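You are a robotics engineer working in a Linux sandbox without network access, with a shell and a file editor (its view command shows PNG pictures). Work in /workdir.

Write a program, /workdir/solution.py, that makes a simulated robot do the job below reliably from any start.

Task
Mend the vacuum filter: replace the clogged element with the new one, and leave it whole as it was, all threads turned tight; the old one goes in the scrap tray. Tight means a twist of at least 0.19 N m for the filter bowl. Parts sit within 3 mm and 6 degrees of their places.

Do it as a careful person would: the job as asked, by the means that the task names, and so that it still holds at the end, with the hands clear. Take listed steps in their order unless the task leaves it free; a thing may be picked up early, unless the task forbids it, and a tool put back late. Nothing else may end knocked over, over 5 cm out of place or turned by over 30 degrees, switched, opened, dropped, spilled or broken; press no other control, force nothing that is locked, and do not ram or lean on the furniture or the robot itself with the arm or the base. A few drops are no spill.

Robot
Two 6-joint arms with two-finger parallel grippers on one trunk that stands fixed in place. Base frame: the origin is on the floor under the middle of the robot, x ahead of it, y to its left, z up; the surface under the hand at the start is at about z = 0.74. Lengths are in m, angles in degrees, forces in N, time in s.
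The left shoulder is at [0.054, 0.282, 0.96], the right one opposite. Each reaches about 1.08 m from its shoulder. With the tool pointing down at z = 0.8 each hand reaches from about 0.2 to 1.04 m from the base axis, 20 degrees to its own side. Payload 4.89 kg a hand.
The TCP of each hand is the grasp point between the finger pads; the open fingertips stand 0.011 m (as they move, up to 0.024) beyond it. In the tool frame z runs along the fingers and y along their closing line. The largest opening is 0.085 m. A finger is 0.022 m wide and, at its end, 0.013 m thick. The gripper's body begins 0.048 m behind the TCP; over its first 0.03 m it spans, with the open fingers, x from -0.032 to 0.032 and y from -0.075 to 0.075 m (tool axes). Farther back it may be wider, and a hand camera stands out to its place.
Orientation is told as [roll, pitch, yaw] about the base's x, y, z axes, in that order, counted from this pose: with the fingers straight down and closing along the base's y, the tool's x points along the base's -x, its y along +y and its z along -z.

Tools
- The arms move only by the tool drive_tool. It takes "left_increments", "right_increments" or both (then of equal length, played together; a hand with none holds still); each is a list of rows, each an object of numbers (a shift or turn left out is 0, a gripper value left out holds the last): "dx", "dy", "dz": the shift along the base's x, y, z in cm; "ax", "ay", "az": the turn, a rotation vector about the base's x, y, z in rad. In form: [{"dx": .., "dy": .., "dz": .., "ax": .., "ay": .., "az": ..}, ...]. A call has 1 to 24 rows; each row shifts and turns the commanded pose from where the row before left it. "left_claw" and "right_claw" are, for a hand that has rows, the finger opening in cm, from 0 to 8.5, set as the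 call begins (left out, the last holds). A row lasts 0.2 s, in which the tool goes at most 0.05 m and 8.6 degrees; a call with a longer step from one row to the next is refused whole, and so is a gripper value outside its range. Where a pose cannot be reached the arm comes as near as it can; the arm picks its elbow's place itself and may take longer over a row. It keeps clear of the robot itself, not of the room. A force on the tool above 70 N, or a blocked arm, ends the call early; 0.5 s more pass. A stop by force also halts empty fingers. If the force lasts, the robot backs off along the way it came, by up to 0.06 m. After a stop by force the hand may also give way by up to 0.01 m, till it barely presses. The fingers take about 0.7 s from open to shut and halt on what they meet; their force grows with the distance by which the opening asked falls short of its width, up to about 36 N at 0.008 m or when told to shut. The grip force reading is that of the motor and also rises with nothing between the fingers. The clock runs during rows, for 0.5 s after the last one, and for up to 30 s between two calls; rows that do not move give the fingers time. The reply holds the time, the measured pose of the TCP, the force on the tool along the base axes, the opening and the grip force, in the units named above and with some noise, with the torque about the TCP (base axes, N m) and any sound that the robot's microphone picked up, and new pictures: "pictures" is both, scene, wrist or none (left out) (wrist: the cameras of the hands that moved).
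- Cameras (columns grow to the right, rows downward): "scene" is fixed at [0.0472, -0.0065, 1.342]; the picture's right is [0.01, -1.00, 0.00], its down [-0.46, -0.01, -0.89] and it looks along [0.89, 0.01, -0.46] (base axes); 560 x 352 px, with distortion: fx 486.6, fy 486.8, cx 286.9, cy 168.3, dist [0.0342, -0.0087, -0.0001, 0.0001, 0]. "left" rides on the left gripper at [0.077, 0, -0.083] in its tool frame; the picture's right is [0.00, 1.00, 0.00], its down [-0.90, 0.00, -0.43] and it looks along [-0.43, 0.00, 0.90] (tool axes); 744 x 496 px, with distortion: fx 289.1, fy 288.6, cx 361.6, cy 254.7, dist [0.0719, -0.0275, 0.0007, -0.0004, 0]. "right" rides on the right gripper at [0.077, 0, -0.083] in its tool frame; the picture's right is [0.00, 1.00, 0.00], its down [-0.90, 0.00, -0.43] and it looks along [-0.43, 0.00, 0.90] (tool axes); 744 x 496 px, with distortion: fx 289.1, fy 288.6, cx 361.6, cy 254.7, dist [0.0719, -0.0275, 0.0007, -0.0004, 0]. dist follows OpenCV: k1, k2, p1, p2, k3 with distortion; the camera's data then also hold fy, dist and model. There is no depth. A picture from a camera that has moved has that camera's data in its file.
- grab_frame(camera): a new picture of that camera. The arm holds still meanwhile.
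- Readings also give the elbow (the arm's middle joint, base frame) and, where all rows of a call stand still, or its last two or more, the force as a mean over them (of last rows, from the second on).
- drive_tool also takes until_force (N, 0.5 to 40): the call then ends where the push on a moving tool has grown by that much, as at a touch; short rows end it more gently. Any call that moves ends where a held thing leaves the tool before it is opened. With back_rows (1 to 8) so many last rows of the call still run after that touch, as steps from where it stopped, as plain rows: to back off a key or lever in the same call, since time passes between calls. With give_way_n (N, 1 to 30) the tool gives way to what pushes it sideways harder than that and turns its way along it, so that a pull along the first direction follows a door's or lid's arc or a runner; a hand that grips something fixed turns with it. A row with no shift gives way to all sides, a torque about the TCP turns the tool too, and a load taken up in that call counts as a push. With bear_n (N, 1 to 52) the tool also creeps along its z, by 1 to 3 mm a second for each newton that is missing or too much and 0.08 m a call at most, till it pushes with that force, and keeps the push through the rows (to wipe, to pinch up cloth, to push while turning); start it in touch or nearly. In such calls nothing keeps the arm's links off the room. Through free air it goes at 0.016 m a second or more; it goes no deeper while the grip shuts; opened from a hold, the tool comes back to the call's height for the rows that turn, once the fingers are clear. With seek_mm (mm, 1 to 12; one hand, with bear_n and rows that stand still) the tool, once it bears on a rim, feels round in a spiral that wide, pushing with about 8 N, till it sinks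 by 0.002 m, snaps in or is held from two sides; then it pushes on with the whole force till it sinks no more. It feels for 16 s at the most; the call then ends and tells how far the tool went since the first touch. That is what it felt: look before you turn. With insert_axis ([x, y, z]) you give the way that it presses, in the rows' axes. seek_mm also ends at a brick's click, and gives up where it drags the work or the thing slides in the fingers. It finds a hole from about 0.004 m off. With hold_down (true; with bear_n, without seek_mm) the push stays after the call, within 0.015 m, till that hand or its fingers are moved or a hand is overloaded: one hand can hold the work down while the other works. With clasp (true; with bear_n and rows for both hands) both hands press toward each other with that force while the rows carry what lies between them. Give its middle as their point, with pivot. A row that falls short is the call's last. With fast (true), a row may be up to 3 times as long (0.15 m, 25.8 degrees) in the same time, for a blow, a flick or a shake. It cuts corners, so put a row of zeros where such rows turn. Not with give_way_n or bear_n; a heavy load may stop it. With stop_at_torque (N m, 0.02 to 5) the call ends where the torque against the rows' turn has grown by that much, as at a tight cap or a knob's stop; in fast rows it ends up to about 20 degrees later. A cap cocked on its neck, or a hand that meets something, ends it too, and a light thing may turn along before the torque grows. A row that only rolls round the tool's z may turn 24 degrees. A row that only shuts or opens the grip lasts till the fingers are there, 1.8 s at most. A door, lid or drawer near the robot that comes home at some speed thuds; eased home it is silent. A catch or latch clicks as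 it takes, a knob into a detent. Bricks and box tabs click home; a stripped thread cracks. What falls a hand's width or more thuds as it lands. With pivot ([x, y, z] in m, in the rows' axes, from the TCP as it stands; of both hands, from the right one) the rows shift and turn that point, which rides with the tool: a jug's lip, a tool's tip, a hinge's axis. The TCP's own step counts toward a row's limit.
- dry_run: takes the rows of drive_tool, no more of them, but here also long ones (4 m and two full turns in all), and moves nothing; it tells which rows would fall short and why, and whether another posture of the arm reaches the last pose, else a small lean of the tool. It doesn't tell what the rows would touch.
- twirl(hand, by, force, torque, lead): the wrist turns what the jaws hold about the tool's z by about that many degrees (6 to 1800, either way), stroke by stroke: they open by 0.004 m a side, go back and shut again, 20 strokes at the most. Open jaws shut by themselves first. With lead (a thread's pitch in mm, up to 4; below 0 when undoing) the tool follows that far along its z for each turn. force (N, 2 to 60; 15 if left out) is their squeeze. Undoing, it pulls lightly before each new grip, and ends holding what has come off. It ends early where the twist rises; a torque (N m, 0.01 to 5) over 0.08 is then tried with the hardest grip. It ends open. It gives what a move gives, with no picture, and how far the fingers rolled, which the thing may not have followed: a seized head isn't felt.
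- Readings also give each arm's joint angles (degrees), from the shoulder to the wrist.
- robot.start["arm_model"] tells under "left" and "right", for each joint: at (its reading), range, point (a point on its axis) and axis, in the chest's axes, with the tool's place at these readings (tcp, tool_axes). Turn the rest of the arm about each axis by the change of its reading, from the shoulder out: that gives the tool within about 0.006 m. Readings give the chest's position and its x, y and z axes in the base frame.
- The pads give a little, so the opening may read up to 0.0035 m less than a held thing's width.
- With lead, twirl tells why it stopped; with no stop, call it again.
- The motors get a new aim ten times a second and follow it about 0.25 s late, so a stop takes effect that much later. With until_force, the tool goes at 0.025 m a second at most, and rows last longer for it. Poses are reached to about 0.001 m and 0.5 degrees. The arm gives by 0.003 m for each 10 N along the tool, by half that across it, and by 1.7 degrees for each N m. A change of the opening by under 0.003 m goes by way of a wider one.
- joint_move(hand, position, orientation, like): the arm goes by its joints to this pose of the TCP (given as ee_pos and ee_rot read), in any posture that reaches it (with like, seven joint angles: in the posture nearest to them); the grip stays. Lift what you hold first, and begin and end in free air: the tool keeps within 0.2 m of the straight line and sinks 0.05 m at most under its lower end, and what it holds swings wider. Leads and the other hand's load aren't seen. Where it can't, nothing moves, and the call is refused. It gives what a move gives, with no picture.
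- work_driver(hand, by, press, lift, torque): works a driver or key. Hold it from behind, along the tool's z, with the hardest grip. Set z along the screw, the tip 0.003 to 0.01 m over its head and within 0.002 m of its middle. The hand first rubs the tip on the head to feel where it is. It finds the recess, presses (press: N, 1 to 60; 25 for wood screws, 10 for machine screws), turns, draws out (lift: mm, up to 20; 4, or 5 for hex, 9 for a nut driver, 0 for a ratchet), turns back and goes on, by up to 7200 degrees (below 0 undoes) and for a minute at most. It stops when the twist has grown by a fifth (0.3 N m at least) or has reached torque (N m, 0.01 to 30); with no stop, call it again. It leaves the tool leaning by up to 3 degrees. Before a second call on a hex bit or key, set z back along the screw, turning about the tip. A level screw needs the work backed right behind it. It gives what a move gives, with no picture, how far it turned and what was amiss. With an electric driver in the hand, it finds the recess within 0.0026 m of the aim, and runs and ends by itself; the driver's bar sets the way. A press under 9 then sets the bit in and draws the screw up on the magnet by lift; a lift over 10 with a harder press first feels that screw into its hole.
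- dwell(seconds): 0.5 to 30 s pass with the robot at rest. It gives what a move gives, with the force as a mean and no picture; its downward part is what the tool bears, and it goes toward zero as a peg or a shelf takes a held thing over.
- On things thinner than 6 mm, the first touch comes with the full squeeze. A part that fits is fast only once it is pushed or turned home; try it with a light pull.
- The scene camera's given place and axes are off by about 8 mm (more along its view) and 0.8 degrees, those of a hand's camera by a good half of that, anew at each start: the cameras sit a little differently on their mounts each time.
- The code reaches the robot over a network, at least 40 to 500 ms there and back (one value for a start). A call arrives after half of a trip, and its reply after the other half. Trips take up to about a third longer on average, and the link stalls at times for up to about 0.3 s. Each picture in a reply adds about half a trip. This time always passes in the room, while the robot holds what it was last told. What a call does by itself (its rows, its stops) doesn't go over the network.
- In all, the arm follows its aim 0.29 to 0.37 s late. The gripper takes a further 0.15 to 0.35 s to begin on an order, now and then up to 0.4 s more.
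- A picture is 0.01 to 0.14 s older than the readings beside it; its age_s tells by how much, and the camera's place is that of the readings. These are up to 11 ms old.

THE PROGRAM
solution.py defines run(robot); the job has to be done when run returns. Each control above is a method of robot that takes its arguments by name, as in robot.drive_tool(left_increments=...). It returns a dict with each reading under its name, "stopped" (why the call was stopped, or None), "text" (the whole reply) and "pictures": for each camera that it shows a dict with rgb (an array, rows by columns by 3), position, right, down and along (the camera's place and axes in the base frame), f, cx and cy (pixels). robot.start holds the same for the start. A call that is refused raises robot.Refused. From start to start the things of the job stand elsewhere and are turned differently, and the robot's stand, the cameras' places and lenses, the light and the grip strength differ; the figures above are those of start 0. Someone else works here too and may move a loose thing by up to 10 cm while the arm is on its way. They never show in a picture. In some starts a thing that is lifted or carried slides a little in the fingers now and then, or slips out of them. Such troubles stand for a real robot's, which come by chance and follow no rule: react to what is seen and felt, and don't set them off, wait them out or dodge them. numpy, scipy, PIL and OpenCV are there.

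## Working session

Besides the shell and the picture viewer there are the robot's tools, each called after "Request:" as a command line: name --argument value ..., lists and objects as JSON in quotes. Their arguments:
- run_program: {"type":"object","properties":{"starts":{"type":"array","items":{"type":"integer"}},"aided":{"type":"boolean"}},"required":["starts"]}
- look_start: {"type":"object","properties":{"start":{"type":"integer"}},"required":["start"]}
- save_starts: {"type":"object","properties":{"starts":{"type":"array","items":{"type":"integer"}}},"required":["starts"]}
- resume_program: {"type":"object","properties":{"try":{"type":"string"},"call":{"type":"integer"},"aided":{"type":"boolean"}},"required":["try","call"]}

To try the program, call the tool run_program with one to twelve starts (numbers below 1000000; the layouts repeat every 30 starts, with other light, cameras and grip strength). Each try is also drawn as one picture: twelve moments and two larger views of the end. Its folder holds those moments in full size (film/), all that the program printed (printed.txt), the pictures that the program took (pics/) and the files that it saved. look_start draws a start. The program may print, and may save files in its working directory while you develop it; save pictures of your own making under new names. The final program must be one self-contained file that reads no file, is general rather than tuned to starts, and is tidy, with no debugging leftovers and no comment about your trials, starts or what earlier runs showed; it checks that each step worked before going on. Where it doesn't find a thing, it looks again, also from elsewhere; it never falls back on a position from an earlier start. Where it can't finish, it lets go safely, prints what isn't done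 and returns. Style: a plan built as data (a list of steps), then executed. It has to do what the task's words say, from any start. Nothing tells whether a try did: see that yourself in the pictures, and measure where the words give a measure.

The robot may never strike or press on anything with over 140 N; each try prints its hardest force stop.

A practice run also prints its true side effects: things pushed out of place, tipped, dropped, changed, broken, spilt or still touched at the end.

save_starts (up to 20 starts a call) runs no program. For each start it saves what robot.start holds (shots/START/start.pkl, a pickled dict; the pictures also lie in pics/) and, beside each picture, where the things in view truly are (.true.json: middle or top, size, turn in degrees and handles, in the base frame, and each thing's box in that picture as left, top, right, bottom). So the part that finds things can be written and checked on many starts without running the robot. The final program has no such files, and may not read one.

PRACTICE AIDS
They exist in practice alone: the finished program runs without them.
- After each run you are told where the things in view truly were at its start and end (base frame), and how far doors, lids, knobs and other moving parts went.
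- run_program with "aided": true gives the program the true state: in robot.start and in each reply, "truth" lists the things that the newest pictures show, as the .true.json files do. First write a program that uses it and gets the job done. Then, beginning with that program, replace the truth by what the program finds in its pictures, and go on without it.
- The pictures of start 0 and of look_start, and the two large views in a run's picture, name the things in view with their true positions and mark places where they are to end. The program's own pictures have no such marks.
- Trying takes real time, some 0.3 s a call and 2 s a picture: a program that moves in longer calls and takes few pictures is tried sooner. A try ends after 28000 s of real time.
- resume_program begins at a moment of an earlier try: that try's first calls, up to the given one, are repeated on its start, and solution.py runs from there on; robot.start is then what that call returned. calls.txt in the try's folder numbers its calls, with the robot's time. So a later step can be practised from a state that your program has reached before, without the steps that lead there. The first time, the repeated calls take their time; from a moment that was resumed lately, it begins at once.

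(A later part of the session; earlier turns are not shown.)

```bash
cd /workdir; ls; ls dev; wc -l dev/core.py; sed -n 1,520p dev/core.py
```

```text
__pycache__
dev
pics
runs
shots
solution.py
start0
build.sh
cam.py
close.pkl
collect.py
core.py
core_v1.py
drop.py
e1.py
e2.py
e3.py
e4.py
e5.py
e6.py
e7.py
e8.py
full.py
hc.py
hw.py
lib0.py
lib1.py
mkclose.py
mkset.py
mkspots.py
mont.py
mounts.pkl
o2.py
off.py
p1_vision.py
py
scene_a.png
scene_b.png
set.json
set.pkl
sheet.py
t1.py
t2.py
t3.py
t4.py
t5.py
tail.py
v1.py
v10.py
v11.py
v2.py
v3.py
v4.py
v5.py
v6.py
v7.py
v8.py
v9.py
w.png
1034 dev/core.py
"""Replace the clogged element of a vacuum filter.

Lengths are in m, angles in degrees, forces in N and twists in N m; places are in the base frame.
A "site" is (x, y, yaw) of a thing that stands flat on the bench, a "pose" is the middle and the
axis of a loose part, and a "stance" is (x, y, z, yaw, pitch, roll) of a hand.
The job itself is the list PLAN at the end of the file.
"""
import heapq
import math
from collections import namedtuple
from itertools import product

import cv2
import numpy as np
from scipy.ndimage import maximum_filter1d
from scipy.optimize import least_squares
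from scipy.spatial.transform import Rotation

UP = np.array([0.0, 0.0, 1.0])
BENCH = 0.74


class Trouble(Exception):
    """Something did not go as meant; the step may be tried again."""


# ---------------------------------------------------------------- geometry

def unit(v):
    return v / np.maximum(np.linalg.norm(v, axis=-1, keepdims=True), 1e-9)


def wrap(angle):
    return (angle + 180.0) % 360.0 - 180.0


def bearing(v):
    return math.degrees(math.atan2(v[1], v[0]))


def apart(a, b):
    """Distance as seen from above."""
    return np.linalg.norm(np.asarray(a)[..., :2] - np.asarray(b)[..., :2], axis=-1)


def ramp(value, low, high):
    return np.clip((value - low) / (high - low), 0.0, 1.0)


def lattice(*axes):
    return np.stack(np.meshgrid(*axes, indexing="ij"), -1).reshape(-1, len(axes)).astype(float)


def block(*ranges, spacing=0.01):
    return lattice(*(np.linspace(low, high, math.ceil(abs(high - low) / spacing) + 1) for low, high in ranges))


def to_world(site, points):
    """Points given in a site's axes, with heights above the bench; site may be a stack."""
    site, points = np.asarray(site, float)[..., None, :], np.asarray(points, float)
    cos, sin = np.cos(np.radians(site[..., 2])), np.sin(np.radians(site[..., 2]))
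    x = site[..., 0] + cos * points[:, 0] - sin * points[:, 1]
    y = site[..., 1] + sin * points[:, 0] + cos * points[:, 1]
    return np.stack([x, y, np.broadcast_to(BENCH + points[:, 2], x.shape)], -1)


def to_site(site, points):
    cos, sin = math.cos(math.radians(site[2])), math.sin(math.radians(site[2]))
    return (np.asarray(points)[..., :2] - site[:2]) @ np.array([[cos, -sin], [sin, cos]])


def covers(site, half, points, margin=0.0):
    """Whether points lie over a rectangle at a site, grown by margin."""
    return (np.abs(to_site(site, points)) < np.add(half, margin)).all(-1)


def tool_axes(yaw, pitch=0.0, roll=0.0):
    return Rotation.from_euler("xyz", [roll, pitch, yaw], degrees=True).as_matrix() * [-1, 1, -1]


def raised(stance, by):
    return stance + [0, 0, by, 0, 0, 0]


def in_batches(score, trials, size=2000):
    return np.concatenate([score(trials[i:i + size]) for i in range(0, len(trials), size)])


def climb(score, start, spread, rounds=8, count=120):
    """The best point near start and its score, by shrinking random search; score takes a stack."""
    random, best = np.random.default_rng(0), np.array(start, float)
    for shrink in 0.65 ** np.arange(rounds):
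        trials = best + random.normal(size=(count, len(best))) * spread * shrink
        trials[0] = best
        values = score(trials)
        best = trials[values.argmax()]
    return best, float(values.max())


# ---------------------------------------------------------------- the things

# Half sizes are along and across the way a thing faces; tops are heights above the bench.
PLATE_HALF, PLATE_TOP = (0.05, 0.07), 0.005
HEAD_HALF, HEAD_TOP = (0.034, 0.034), 0.042
FITTINGS_HALF, FITTINGS_TOP = (0.011, 0.074), 0.034
NECK_RADIUS, NECK_TOP, THREAD_PITCH, THREAD_LENGTH = 0.024, 0.057, 0.003, 0.009
SCREWS, SCREW_RADIUS = lattice([-0.038, 0.038], [-0.058, 0.058], [0.0075]), 0.0048
TRAY_HALF, TRAY_WALL, TRAY_FLOOR, TRAY_TOP = (0.055, 0.075), 0.006, 0.004, 0.035
LEAFLET_HALF, LEAFLET_TOP, LEAFLET_SLOPE = (0.0965, 0.21), 0.265, 1.9
CLUTTER_TOP = 0.05


def rectangle(half, margin, height, count=5):
    """Points round a rectangle that is grown by margin."""
    steps = np.linspace(-1, 1, count)
    edge = np.vstack([lattice(steps, [-1, 1]), lattice([-1, 1], steps[1:-1])])
    return np.c_[edge * np.add(half, margin), np.full(len(edge), height)]


def leaflet_face(across, heights):
    y, z = lattice(across, heights).T
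    return np.c_[z / LEAFLET_SLOPE - LEAFLET_HALF[0], y, z]


# A thing that stands flat is known by its marks: (points, colour, whether they have that colour).
FILTER_MARKS = [(rectangle(HEAD_HALF, -0.006, HEAD_TOP), "blue", True),
                (lattice([0], [-0.065, -0.055, -0.045, 0.045, 0.055, 0.065], [0.025]), "brass", True),
                (rectangle(PLATE_HALF, -0.006, PLATE_TOP, 3), "bench", False),
                (rectangle(PLATE_HALF, 0.012, 0.0), "bench", True)]
TRAY_MARKS = [(rectangle(TRAY_HALF, -0.008, TRAY_TOP), "red", True),
              (rectangle(TRAY_HALF, 0.01, TRAY_TOP / 2), "red", False)]
LEAFLET_MARKS = [(leaflet_face(np.linspace(-0.2, 0.2, 9), [0.008]), "paper", True),
                 (leaflet_face(np.linspace(-0.2, 0.2, 9), [0.0]) - [0.01, 0, 0], "paper", False),
                 (leaflet_face([-0.202, 0.202], np.linspace(0.02, 0.17, 5)), "paper", True),
                 (leaflet_face([-0.222, 0.222], np.linspace(0.02, 0.17, 5)), "paper", False),
                 (leaflet_face(np.linspace(-0.17, 0.17, 5), [0.04, 0.1, 0.16]), "bench", False)]

# A loose part is a cylinder, known by the outlines of its bands. A band runs from low to high
# along the axis, counted from the part's middle, and is padded all round by its rounding. Just
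# inside its outline the map edge is higher than just outside by about step, and the map fill
# is 1. Its weights are those of the outline's low end, high end and sides.
Band = namedtuple("Band", "low high radius rounding edge step fill weights")
Part = namedtuple("Part", "name radius height grip_height bands")
RING = Band(-0.035, -0.0185, 0.0283, 0.0, "dark", 0.35, "black", (1.0, 1.0, 1.5))
GLASS = Band(-0.0185, 0.0255, 0.0175, 0.009, "glass", 0.03, None, (0.0, 0.8, 0.8))
CAPS = Band(-0.026, 0.026, 0.0147, 0.0, "dark", 0.4, "black", (1.0, 1.0, 0.0))
PLEATS = Band(-0.022, 0.022, 0.0142, 0.0, "solid", 0.4, "white", (0.0, 0.0, 2.0))
BOWL = Part("the bowl", 0.0285, 0.070, 0.042, (RING, GLASS))
OLD = Part("the clogged element", 0.015, 0.052, 0.041, (CAPS, PLEATS._replace(fill="brown")))
NEW = Part("the new element", 0.015, 0.052, 0.041, (CAPS, PLEATS))


def tilt(pose):
    return math.degrees(math.acos(np.clip(unit(pose[3:])[2], -1, 1)))


def resting(part, spots, axis=UP):
    """The poses of a part that rests on spots (x, y, z) with its axis as given."""
    rise = abs(axis[2]) * part.height / 2 + math.hypot(axis[0], axis[1]) * part.radius
    return np.concatenate(np.broadcast_arrays(np.asarray(spots) + rise * UP, axis), -1)


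# ---------------------------------------------------------------- seeing

class View:
    """One picture of a hand camera, as maps of what each pixel looks like (NaN where hidden).

    Lightness and the red and blue tints are logarithms counted from the bench's own colour,
    which takes out the camera's exposure and colour cast.
    """
    GREY = (0.14, 0.11)
    MAPS = {
        "light": lambda light, r, b: light,
        "dark": lambda light, r, b: -light - 3 * np.minimum(np.hypot(r - View.GREY[0], b - View.GREY[1]), 0.2),
        "stain": lambda light, r, b: np.maximum(ramp(np.hypot(r, b), 0, 0.17), ramp(light, -0.8, -1.2)),
        "solid": lambda *colour: View.MAPS["stain"](*colour) + View.MAPS["dark"](*colour) / 2 - 1.5 * colour[2],
        "bench": lambda light, r, b: ramp(np.hypot(r, b), 0.12, 0.07) * ramp(light, -1.3, -1.0),
        "blue": lambda light, r, b: ramp(b - r, 0.3, 0.6),
        "red": lambda light, r, b: ramp(r + np.minimum(b, 0), 0.4, 0.6),
        "brass": lambda light, r, b: ramp(-b, 0.1, 0.25) * ramp(r, 0.1, 0.2),
        "brown": lambda light, r, b: ramp(r - b, 0.25, 0.55) * ramp(-b, 0.0, 0.1),
        "black": lambda light, r, b: np.maximum(ramp(np.hypot(r - 0.14, b - 0.1), 0.13, 0.07) * ramp(light, 0.1, -0.2),
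                                                ramp(light - abs(r - b), -0.9, -1.3) * ramp(abs(r - b), 0.8, 0.4)),
        "white": lambda light, r, b: ramp(np.hypot(r - 0.15, b - 0.03), 0.14, 0.1) * ramp(light, -1.5, -1.1),
        "glass": lambda light, r, b: -np.sqrt((r - 0.15) ** 2 + (b - 0.11) ** 2 + (0.15 * light) ** 2),
        "paper": lambda light, r, b: ramp(r + b, 0.1, 0.17) * ramp(light, -0.1, 0.2) * ramp(abs(r - b), 0.4, 0.25),
    }

    def __init__(self, picture, hand):
        self.hand, self.maps = hand, {}
        self.place = np.array(picture["position"], float)
        self.axes = np.array([picture[name] for name in ("right", "down", "along")], float)
        self.lens = np.array([[picture["f"], 0, picture["cx"]], [0, picture["fy"], picture["cy"]], [0, 0, 1]])
        rgb = picture["rgb"].astype(np.float32)
        straighten = cv2.initUndistortRectifyMap(self.lens, np.array(picture["dist"], float), None,
                                                 self.lens, rgb.shape[1::-1], cv2.CV_32FC1)
        rgb = cv2.remap(rgb, *straighten, cv2.INTER_LINEAR, borderValue=(np.nan,) * 3)
        sharp, soft = (np.log(cv2.GaussianBlur(rgb, (5, 5), blur) + 6) for blur in (0.6, 1.0))
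        colour = np.dstack([sharp.mean(2), soft[..., 0] - soft[..., 1], soft[..., 2] - soft[..., 1]])
        for solid in hand.solids(hand.gap):
            corners = np.clip(self.pixels(hand.position + solid @ hand.axes.T), -5000, 5000)
            hull = cv2.convexHull(corners.astype(np.int32))
            cv2.fillConvexPoly(colour, hull, (np.nan,) * 3)
            cv2.polylines(colour, [hull], True, (np.nan,) * 3, 13)
        self.colour = colour - self.bench_colour(colour[np.isfinite(colour[..., 0])][::7])

    def bench_colour(self, samples):
        """The commonest of the greener tints, steadied over this camera's pictures, and its lightness."""
        greenness = -samples[:, 1:].sum(1)
        green = samples[greenness >= np.percentile(greenness, 70)]
        counts, *edges = np.histogram2d(*green[:, 1:].T, bins=100, range=[[-0.6, 0.4]] * 2)
        peak = np.unravel_index(cv2.GaussianBlur(counts, (0, 0), 1.5).argmax(), counts.shape)
        self.hand.tints.append([edge[i:i + 2].mean() for edge, i in zip(edges, peak)])
        tint = np.median(self.hand.tints, 0)
        nearest = np.argsort(np.linalg.norm(samples[:, 1:] - tint, axis=1))[:len(samples) // 10]
        return np.float32([np.median(samples[nearest, 0]), *tint])

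    @property
    def eye(self):
        return self.place + self.hand.mount[:3] @ self.axes

    def pixels(self, points):
        axes = Rotation.from_rotvec(self.hand.mount[3:]).as_matrix() @ self.axes
        seen = (points - self.eye) @ (self.lens @ axes).T
        return seen[..., :2] / np.maximum(seen[..., 2:], 1e-4)

    def read(self, name, points):
        """The named map at points of the room, which come as rows by columns by 3."""
        if name not in self.maps:
            self.maps[name] = self.MAPS[name](*np.moveaxis(self.colour, -1, 0)).astype(np.float32)
        at = np.clip(self.pixels(points), -10, 5000).astype(np.float32)
        return cv2.remap(self.maps[name], at, None, cv2.INTER_LINEAR, borderValue=np.nan)


def find_site(marks, views, around, span):
    """The site within span of around at which a thing's marks fit best, and how well (0 to 1)."""
    def score(sites):
        shares = []
        for points, colour, wanted in marks:
            values = np.hstack([view.read(colour, to_world(sites, points)) for view in views])
            agreed = np.nansum(values if wanted else 1 - values, 1)
            shares.append(agreed / np.maximum(np.isfinite(values).sum(1), len(points)))
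        return np.prod(np.add(shares, 0.02) / 1.02, 0)

    steps = np.arange(-span, span + 0.01, 0.015)
    trials = around + lattice(steps, steps, np.arange(-75, 90, 15))
    leaders = trials[np.argsort(-in_batches(score, trials))[:6]]
    return max((climb(score, site, [0.01, 0.01, 6]) for site in leaders), key=lambda found: found[1])


def sight_screws(view, site, slack):
    """The screws of the filter's plate within slack of where they should be, as {number: pixel}."""
    cell, rim = 0.00025, 30
    span = np.arange(-rim - round(slack / cell), rim + round(slack / cell) + 1) * cell
    around = lattice(span, span, [0]).reshape(len(span), len(span), 3)
    spot = np.hypot(*np.mgrid[-rim:rim + 1, -rim:rim + 1]) * cell > SCREW_RADIUS
    spot = cv2.GaussianBlur(spot.astype(np.float32), (0, 0), 2)
    found = {}
    for number, screw in enumerate(to_world(site, SCREWS)):
        patch = view.read("light", screw + around)
        if np.isfinite(patch).all():
            _, match, _, (column, row) = cv2.minMaxLoc(cv2.matchTemplate(patch, spot, cv2.TM_CCOEFF_NORMED))
            if match > 0.8:
                found[number] = view.pixels(screw + around[row + rim, column + rim])
    return found


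def fit_mount(hand, views, site):
    """Correct a hand camera's mount from views of the plate's screws; gives the filter's exact site."""
    def misfit(values):
        hand.mount, jitter = values[:6], values[9:].reshape(-1, 3)
        screws = to_world(values[6:9], SCREWS)
        gaps = [((view.pixels(screws[list(found)] + shift) - list(found.values())) / 0.25).ravel()
                for view, found, shift in zip(views, sightings, jitter) if found]
        return np.concatenate([*gaps, values[:3] / 0.004, values[3:6] / 0.007, jitter.ravel() / 0.0007])

    values = np.r_[hand.mount, site, np.zeros(3 * len(views))]
    for slack in (0.013, 0.003):
        sightings = [sight_screws(view, values[6:9], slack) for view in views]
        values = least_squares(misfit, values, loss="soft_l1", x_scale="jac").x
        hand.mount = values[:6]
    if sum(len(found) >= 2 for found in sightings) < 3:
        raise Trouble("the screws of the filter's plate were not made out")
    return values[6:9]


def sight_frame(poses, eye):
    """For each pose its axes (toward the eye, across, along the part) and the eye's place in them."""
    axis = unit(poses[:, 3:])
    level = ((eye - poses[:, :3]) * axis).sum(1, keepdims=True)
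    toward = eye - poses[:, :3] - level * axis
    axes = np.stack([unit(toward), np.cross(axis, unit(toward)), axis], 1)
    return axes, np.linalg.norm(toward, axis=1, keepdims=True), level


def on_part(poses, axes, angle, radius, height):
    local = np.broadcast_arrays(radius * np.cos(angle), radius * np.sin(angle), height)
    return poses[:, None, :3] + np.stack(local, -1) @ axes


def outline(band, distance, level, count):
    """A band's outline for eyes at some distance from its axis and some level along it.

    Gives, for points on it: the angle from the eye's side, the height, the way outward (its
    radial and its axial share) and the weight.
    """
    pieces = []
    angle = (np.arange(count) + 0.5) * 2 * np.pi / count
    facing = distance * np.cos(angle) - band.radius
    for height, end, weight in zip((band.low, band.high), (-1, 1), band.weights):
        if weight:
            rise = level - height
            scale = np.sign(end * facing - rise) / (np.hypot(rise, facing) + 1e-9)
            pieces.append((angle, height, -rise * scale, facing * scale, weight * ((facing > 0) ^ (end * rise > 0))))
    if band.weights[2]:
        heights = np.linspace(band.low, band.high, count // 4 + 2)[1:-1]
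        graze = np.arccos(band.radius / np.maximum(distance, band.radius))
        length = (band.high - band.low) / 0.05 * distance * (distance > band.radius) / np.hypot(distance, level)
        pieces += [(side * graze, heights, 1.0, 0.0, band.weights[2] * length) for side in (-1, 1)]
    return [np.hstack(column) for column in zip(*(np.broadcast_arrays(*piece) for piece in pieces))]


def likeness(part, views, blur, count):
    """A score of poses (1 at the most): how well the part's outlines fit the views to within blur."""
    def score(poses):
        agreed = seen = whole = 0.0
        for view, band in product(views, part.bands):
            axes, distance, level = sight_frame(poses, view.eye)
            angle, height, radial, axial, weight = outline(band, distance, level, count)
            inside, outside = (on_part(poses, axes, angle, band.radius + off * radial, height + off * axial)
                               for off in (band.rounding - blur, band.rounding + blur))
            fit = np.tanh((view.read(band.edge, inside) - view.read(band.edge, outside)) / band.step)
            if band.fill:
                fit -= 0.5 * (1 - view.read(band.fill, inside))
            agreed, seen = agreed + np.nansum(weight * fit, 1), seen + (weight * np.isfinite(fit)).sum(1)
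            whole = whole + weight.sum(1)
        return agreed / np.maximum(seen, whole / len(views))
    return score


def has_colour(part, pose, views):
    """Whether the side of a part that faces the camera has the part's own colour."""
    band = next(band for band in part.bands if band.fill and band.weights[2])
    angle, share = lattice([-0.5, 0, 0.5], [0.3, 0.5, 0.7]).T
    values = [view.read(band.fill, on_part(pose[None], sight_frame(pose[None], view.eye)[0], angle, band.radius,
                                           band.low + share * (band.high - band.low))) for view in views]
    return np.nansum(values) > 0.4 * np.isfinite(values).sum()


def directions(tilts, step):
    lean, turn = np.radians(lattice(tilts, np.arange(0, 360, step))).T
    return np.unique(np.round(np.c_[np.sin(lean) * np.cos(turn), np.sin(lean) * np.sin(turn), np.cos(lean)], 6), axis=0)


def flat_poses(part, spots):
    """The ways in which a part can stand or lie on the spots; an element's two ends are alike."""
    axes = directions([0, 90, 180], 15)
    return np.vstack([resting(part, spots, axis) for axis in axes if part is BOWL or axis @ [0.01, 1, 1] > 0])


def likely_poses(part, views, trials, count, loose=False):
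    """The best fitting poses near the trials, with their fits, the best first.

    They keep their heights and tilts unless loose.
    """
    values, found = in_batches(likeness(part, views, 0.003, 12), trials), []
    for _ in range(count):
        pose = trials[values.argmax()]
        values[(apart(trials, pose) < 0.012) & (trials[:, 3:] @ pose[3:] > 0.8)] = -2
        found.append(refine(likeness(part, views, 0.002, 20), pose, 0.003, loose))
    return sorted(found, key=lambda each: -each[1])


def refine(score, pose, spread, loose=False):
    swing = 30 * spread * (loose or abs(pose[5]) < 0.5)
    pose, fit = climb(score, pose, [spread, spread, spread * loose, swing, swing, swing * loose], 6, 150 if loose else 60)
    return np.r_[pose[:3], unit(pose[3:])], fit


def measure(part, views, spots):
    """The pose near the spots that fits close views best, and how well; it rests flat unless it clearly doesn't."""
    flat = flat_poses(part, spots)
    perched = np.vstack([resting(part, spots + lift * UP, axis)
                         for lift, axis in product((0.0, 0.013), directions([0, 30, 55], 30))])
    sharp, best = likeness(part, views, 0.0013, 32), []
    for trials, loose in ((flat, False), (perched, True)):
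        fits = [refine(sharp, pose, 0.0012, loose) for pose, _ in likely_poses(part, views, trials, 4, loose)[:2]]
        best.append(max(fits, key=lambda each: each[1]))
    (rested, rested_fit), (leaning, leaning_fit) = best
    alike = np.linalg.norm(leaning[:3] - rested[:3]) < 0.008 and abs(leaning[3:] @ rested[3:]) > 0.98
    return leaning if leaning_fit > rested_fit + 0.1 and not alike else rested, max(rested_fit, leaning_fit)


# ---------------------------------------------------------------- the bench

class Scene:
    """What is known of the bench and of the things on it."""
    CELL = 0.005

    def __init__(self):
        self.filter = self.tray = self.leaflet = None
        self.poses = {}
        xs, ys = np.arange(0.1, 1.3, self.CELL), np.arange(-0.9, 0.9, self.CELL)
        self.cells = lattice(xs, ys, [BENCH]).reshape(len(xs), len(ys), 3)
        self.bare = np.zeros(self.cells.shape[:2], bool)

    @property
    def seat(self):
        """The middle of the head's top, where the element and the bowl belong."""
        return np.array([*self.filter[:2], BENCH + HEAD_TOP])

    def note(self, views):
        """Take in where the bench is bare now, and where the tray stands if it is in sight."""
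        bench = np.fmax.reduce([view.read("bench", self.cells) for view in views])
        self.bare = np.where(np.isnan(bench), self.bare, bench > 0.5)
        site, fit = find_site(TRAY_MARKS, views, self.tray, 0.12)
        if fit > 0.75:
            self.tray = site

    def cell_of(self, points):
        index = np.round((points[..., :2] - self.cells[0, 0, :2]) / self.CELL).astype(int)
        return tuple(np.moveaxis(np.clip(index, 0, np.subtract(self.bare.shape, 1)), -1, 0))

    def depth_in(self, region):
        return cv2.distanceTransform(region.astype(np.uint8), cv2.DIST_L2, 5) * self.CELL

    def inland(self):
        """For each cell, how far it lies inside the bench's edge."""
        _, labels, stats, _ = cv2.connectedComponentsWithStats((self.depth_in(self.bare) > 0.006).astype(np.uint8))
        top = cv2.findNonZero((labels == 1 + stats[1:, cv2.CC_STAT_AREA].argmax()).astype(np.uint8))
        return self.depth_in(cv2.fillConvexPoly(np.zeros(self.bare.shape, np.uint8), cv2.convexHull(top), 1))

    def ground(self, points):
        """The points, put on whatever a part would rest on there."""
        level = np.select([covers(self.filter, HEAD_HALF, points), covers(self.filter, PLATE_HALF, points),
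                           covers(self.tray, TRAY_HALF, points)], [HEAD_TOP, PLATE_TOP, TRAY_FLOOR], 0.0)
        return np.concatenate([points[..., :2], BENCH + level[..., None]], -1)

    def leaflet_top(self, points, margin=0.0):
        depth = to_site(self.leaflet, points)[..., 0] + LEAFLET_HALF[0] + margin
        return covers(self.leaflet, LEAFLET_HALF, points, margin) * np.clip(depth * LEAFLET_SLOPE, 0, LEAFLET_TOP)

    def relief(self, points, margin, without=None):
        """The height of the known things at these points, with each of them grown by margin."""
        tops = [top * covers(self.filter, half, points, margin) for half, top in
                ((PLATE_HALF, PLATE_TOP), (FITTINGS_HALF, FITTINGS_TOP), (HEAD_HALF, HEAD_TOP))]
        tops.append(NECK_TOP * (apart(points, self.filter) < NECK_RADIUS + margin))
        tops.append(covers(self.tray, TRAY_HALF, points, margin)
                    * np.where(covers(self.tray, TRAY_HALF, points, -TRAY_WALL - margin), TRAY_FLOOR, TRAY_TOP))
        tops.append(self.leaflet_top(points, margin))
        for part, pose in self.poses.items():
            if part is not without:
                for middle in pose[:3] + np.outer([-0.5, 0, 0.5], part.height * pose[3:]):
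                    top = middle[2] - BENCH + part.radius * math.hypot(pose[3], pose[4])
                    tops.append(top * (apart(points, middle) < part.radius + margin))
        return BENCH + np.max(tops, 0)

    def clutter(self, points):
        """The height to allow for unknown things, where the bench was not seen bare."""
        known = covers(self.filter, PLATE_HALF, points, 0.015) | covers(self.tray, TRAY_HALF, points, 0.015)
        return BENCH + CLUTTER_TOP * ~(known | self.bare[self.cell_of(points)])

    def suspects(self, views):
        """Spots of the bench near which the views show something other than the bench."""
        near = np.zeros(self.bare.shape, np.uint8)
        inland = self.inland() > 0.005
        for view in views:
            stained = (view.read("stain", self.cells + 0.015 * UP) > 0.7) & inland
            rays = self.cells[stained] + np.linspace(0, 1, 16)[:, None, None] * (view.eye - self.cells[stained])
            stained[stained] = (rays[..., 2] >= BENCH + self.leaflet_top(rays, 0.01)).all(0)
            near |= cv2.morphologyEx(stained.astype(np.uint8), cv2.MORPH_OPEN, np.ones((2, 2), np.uint8))
        spots = self.cells[(self.depth_in(1 - near) < 0.025) & inland]
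        return self.ground(spots[self.leaflet_top(spots) == 0])

    def free_spots(self, part, near):
        """Spots where a part can stand with room round it, not far from near, as (cost, spot)."""
        cells = self.cells[::4, ::4]
        room = self.depth_in(self.bare & (self.relief(self.cells, 0.0) == BENCH))[::4, ::4]
        cost = (apart(cells, near) + 4 * np.maximum(part.radius + 0.05 - room, 0)
                + 1.5 * np.maximum(0.17 - self.inland()[::4, ::4], 0))
        fits = (room > part.radius + 0.015) & (apart(cells, self.filter) > 0.11)
        return sorted(zip(10 * cost[fits], cells[fits]), key=lambda each: each[0])[:25]


# ---------------------------------------------------------------- the hands

Load = namedtuple("Load", "part middle axis")


def fingertip(gap):
    """How far the fingers stand beyond the TCP at an opening."""
    return 0.011 + 0.0135 * math.sqrt(max(0.0, 1 - (gap / 0.085) ** 2))


class Hand:
    """One arm. Its rows are relative, so it keeps track of the stance that it was last told."""
    WIDE = 0.085
    WRIST_BACK, WRIST_OUT, WRIST_ASIDE = 0.242, 0.1, 0.134
    FOLDED, STRETCHED = 0.16, 0.812
    UPPER_PARTS = np.vstack([block((-0.04, 0.04), (-0.04, 0.04), (-0.29, -0.08), spacing=0.02),
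                             block((0.045, 0.1), (-0.025, 0.025), (-0.12, -0.075), spacing=0.015)])
    JOINT = block(*[(-0.055, 0.055)] * 3, spacing=0.03)

    def __init__(self, robot, side):
        self.robot, self.side, self.sign = robot, side, 1 if side == "left" else -1
        self.shoulder = np.array([0.06, self.sign * 0.42, 0.96])
        self.mount, self.tints, self.filter_site = np.zeros(6), [], None
        self.load = None
        self.reply = robot.start
        self.aim = self.measured()

    def reading(self, name):
        return self.reply[f"{self.side}_{name}"]

    @property
    def position(self):
        return np.array(self.reading("ee_pos"))

    @property
    def axes(self):
```

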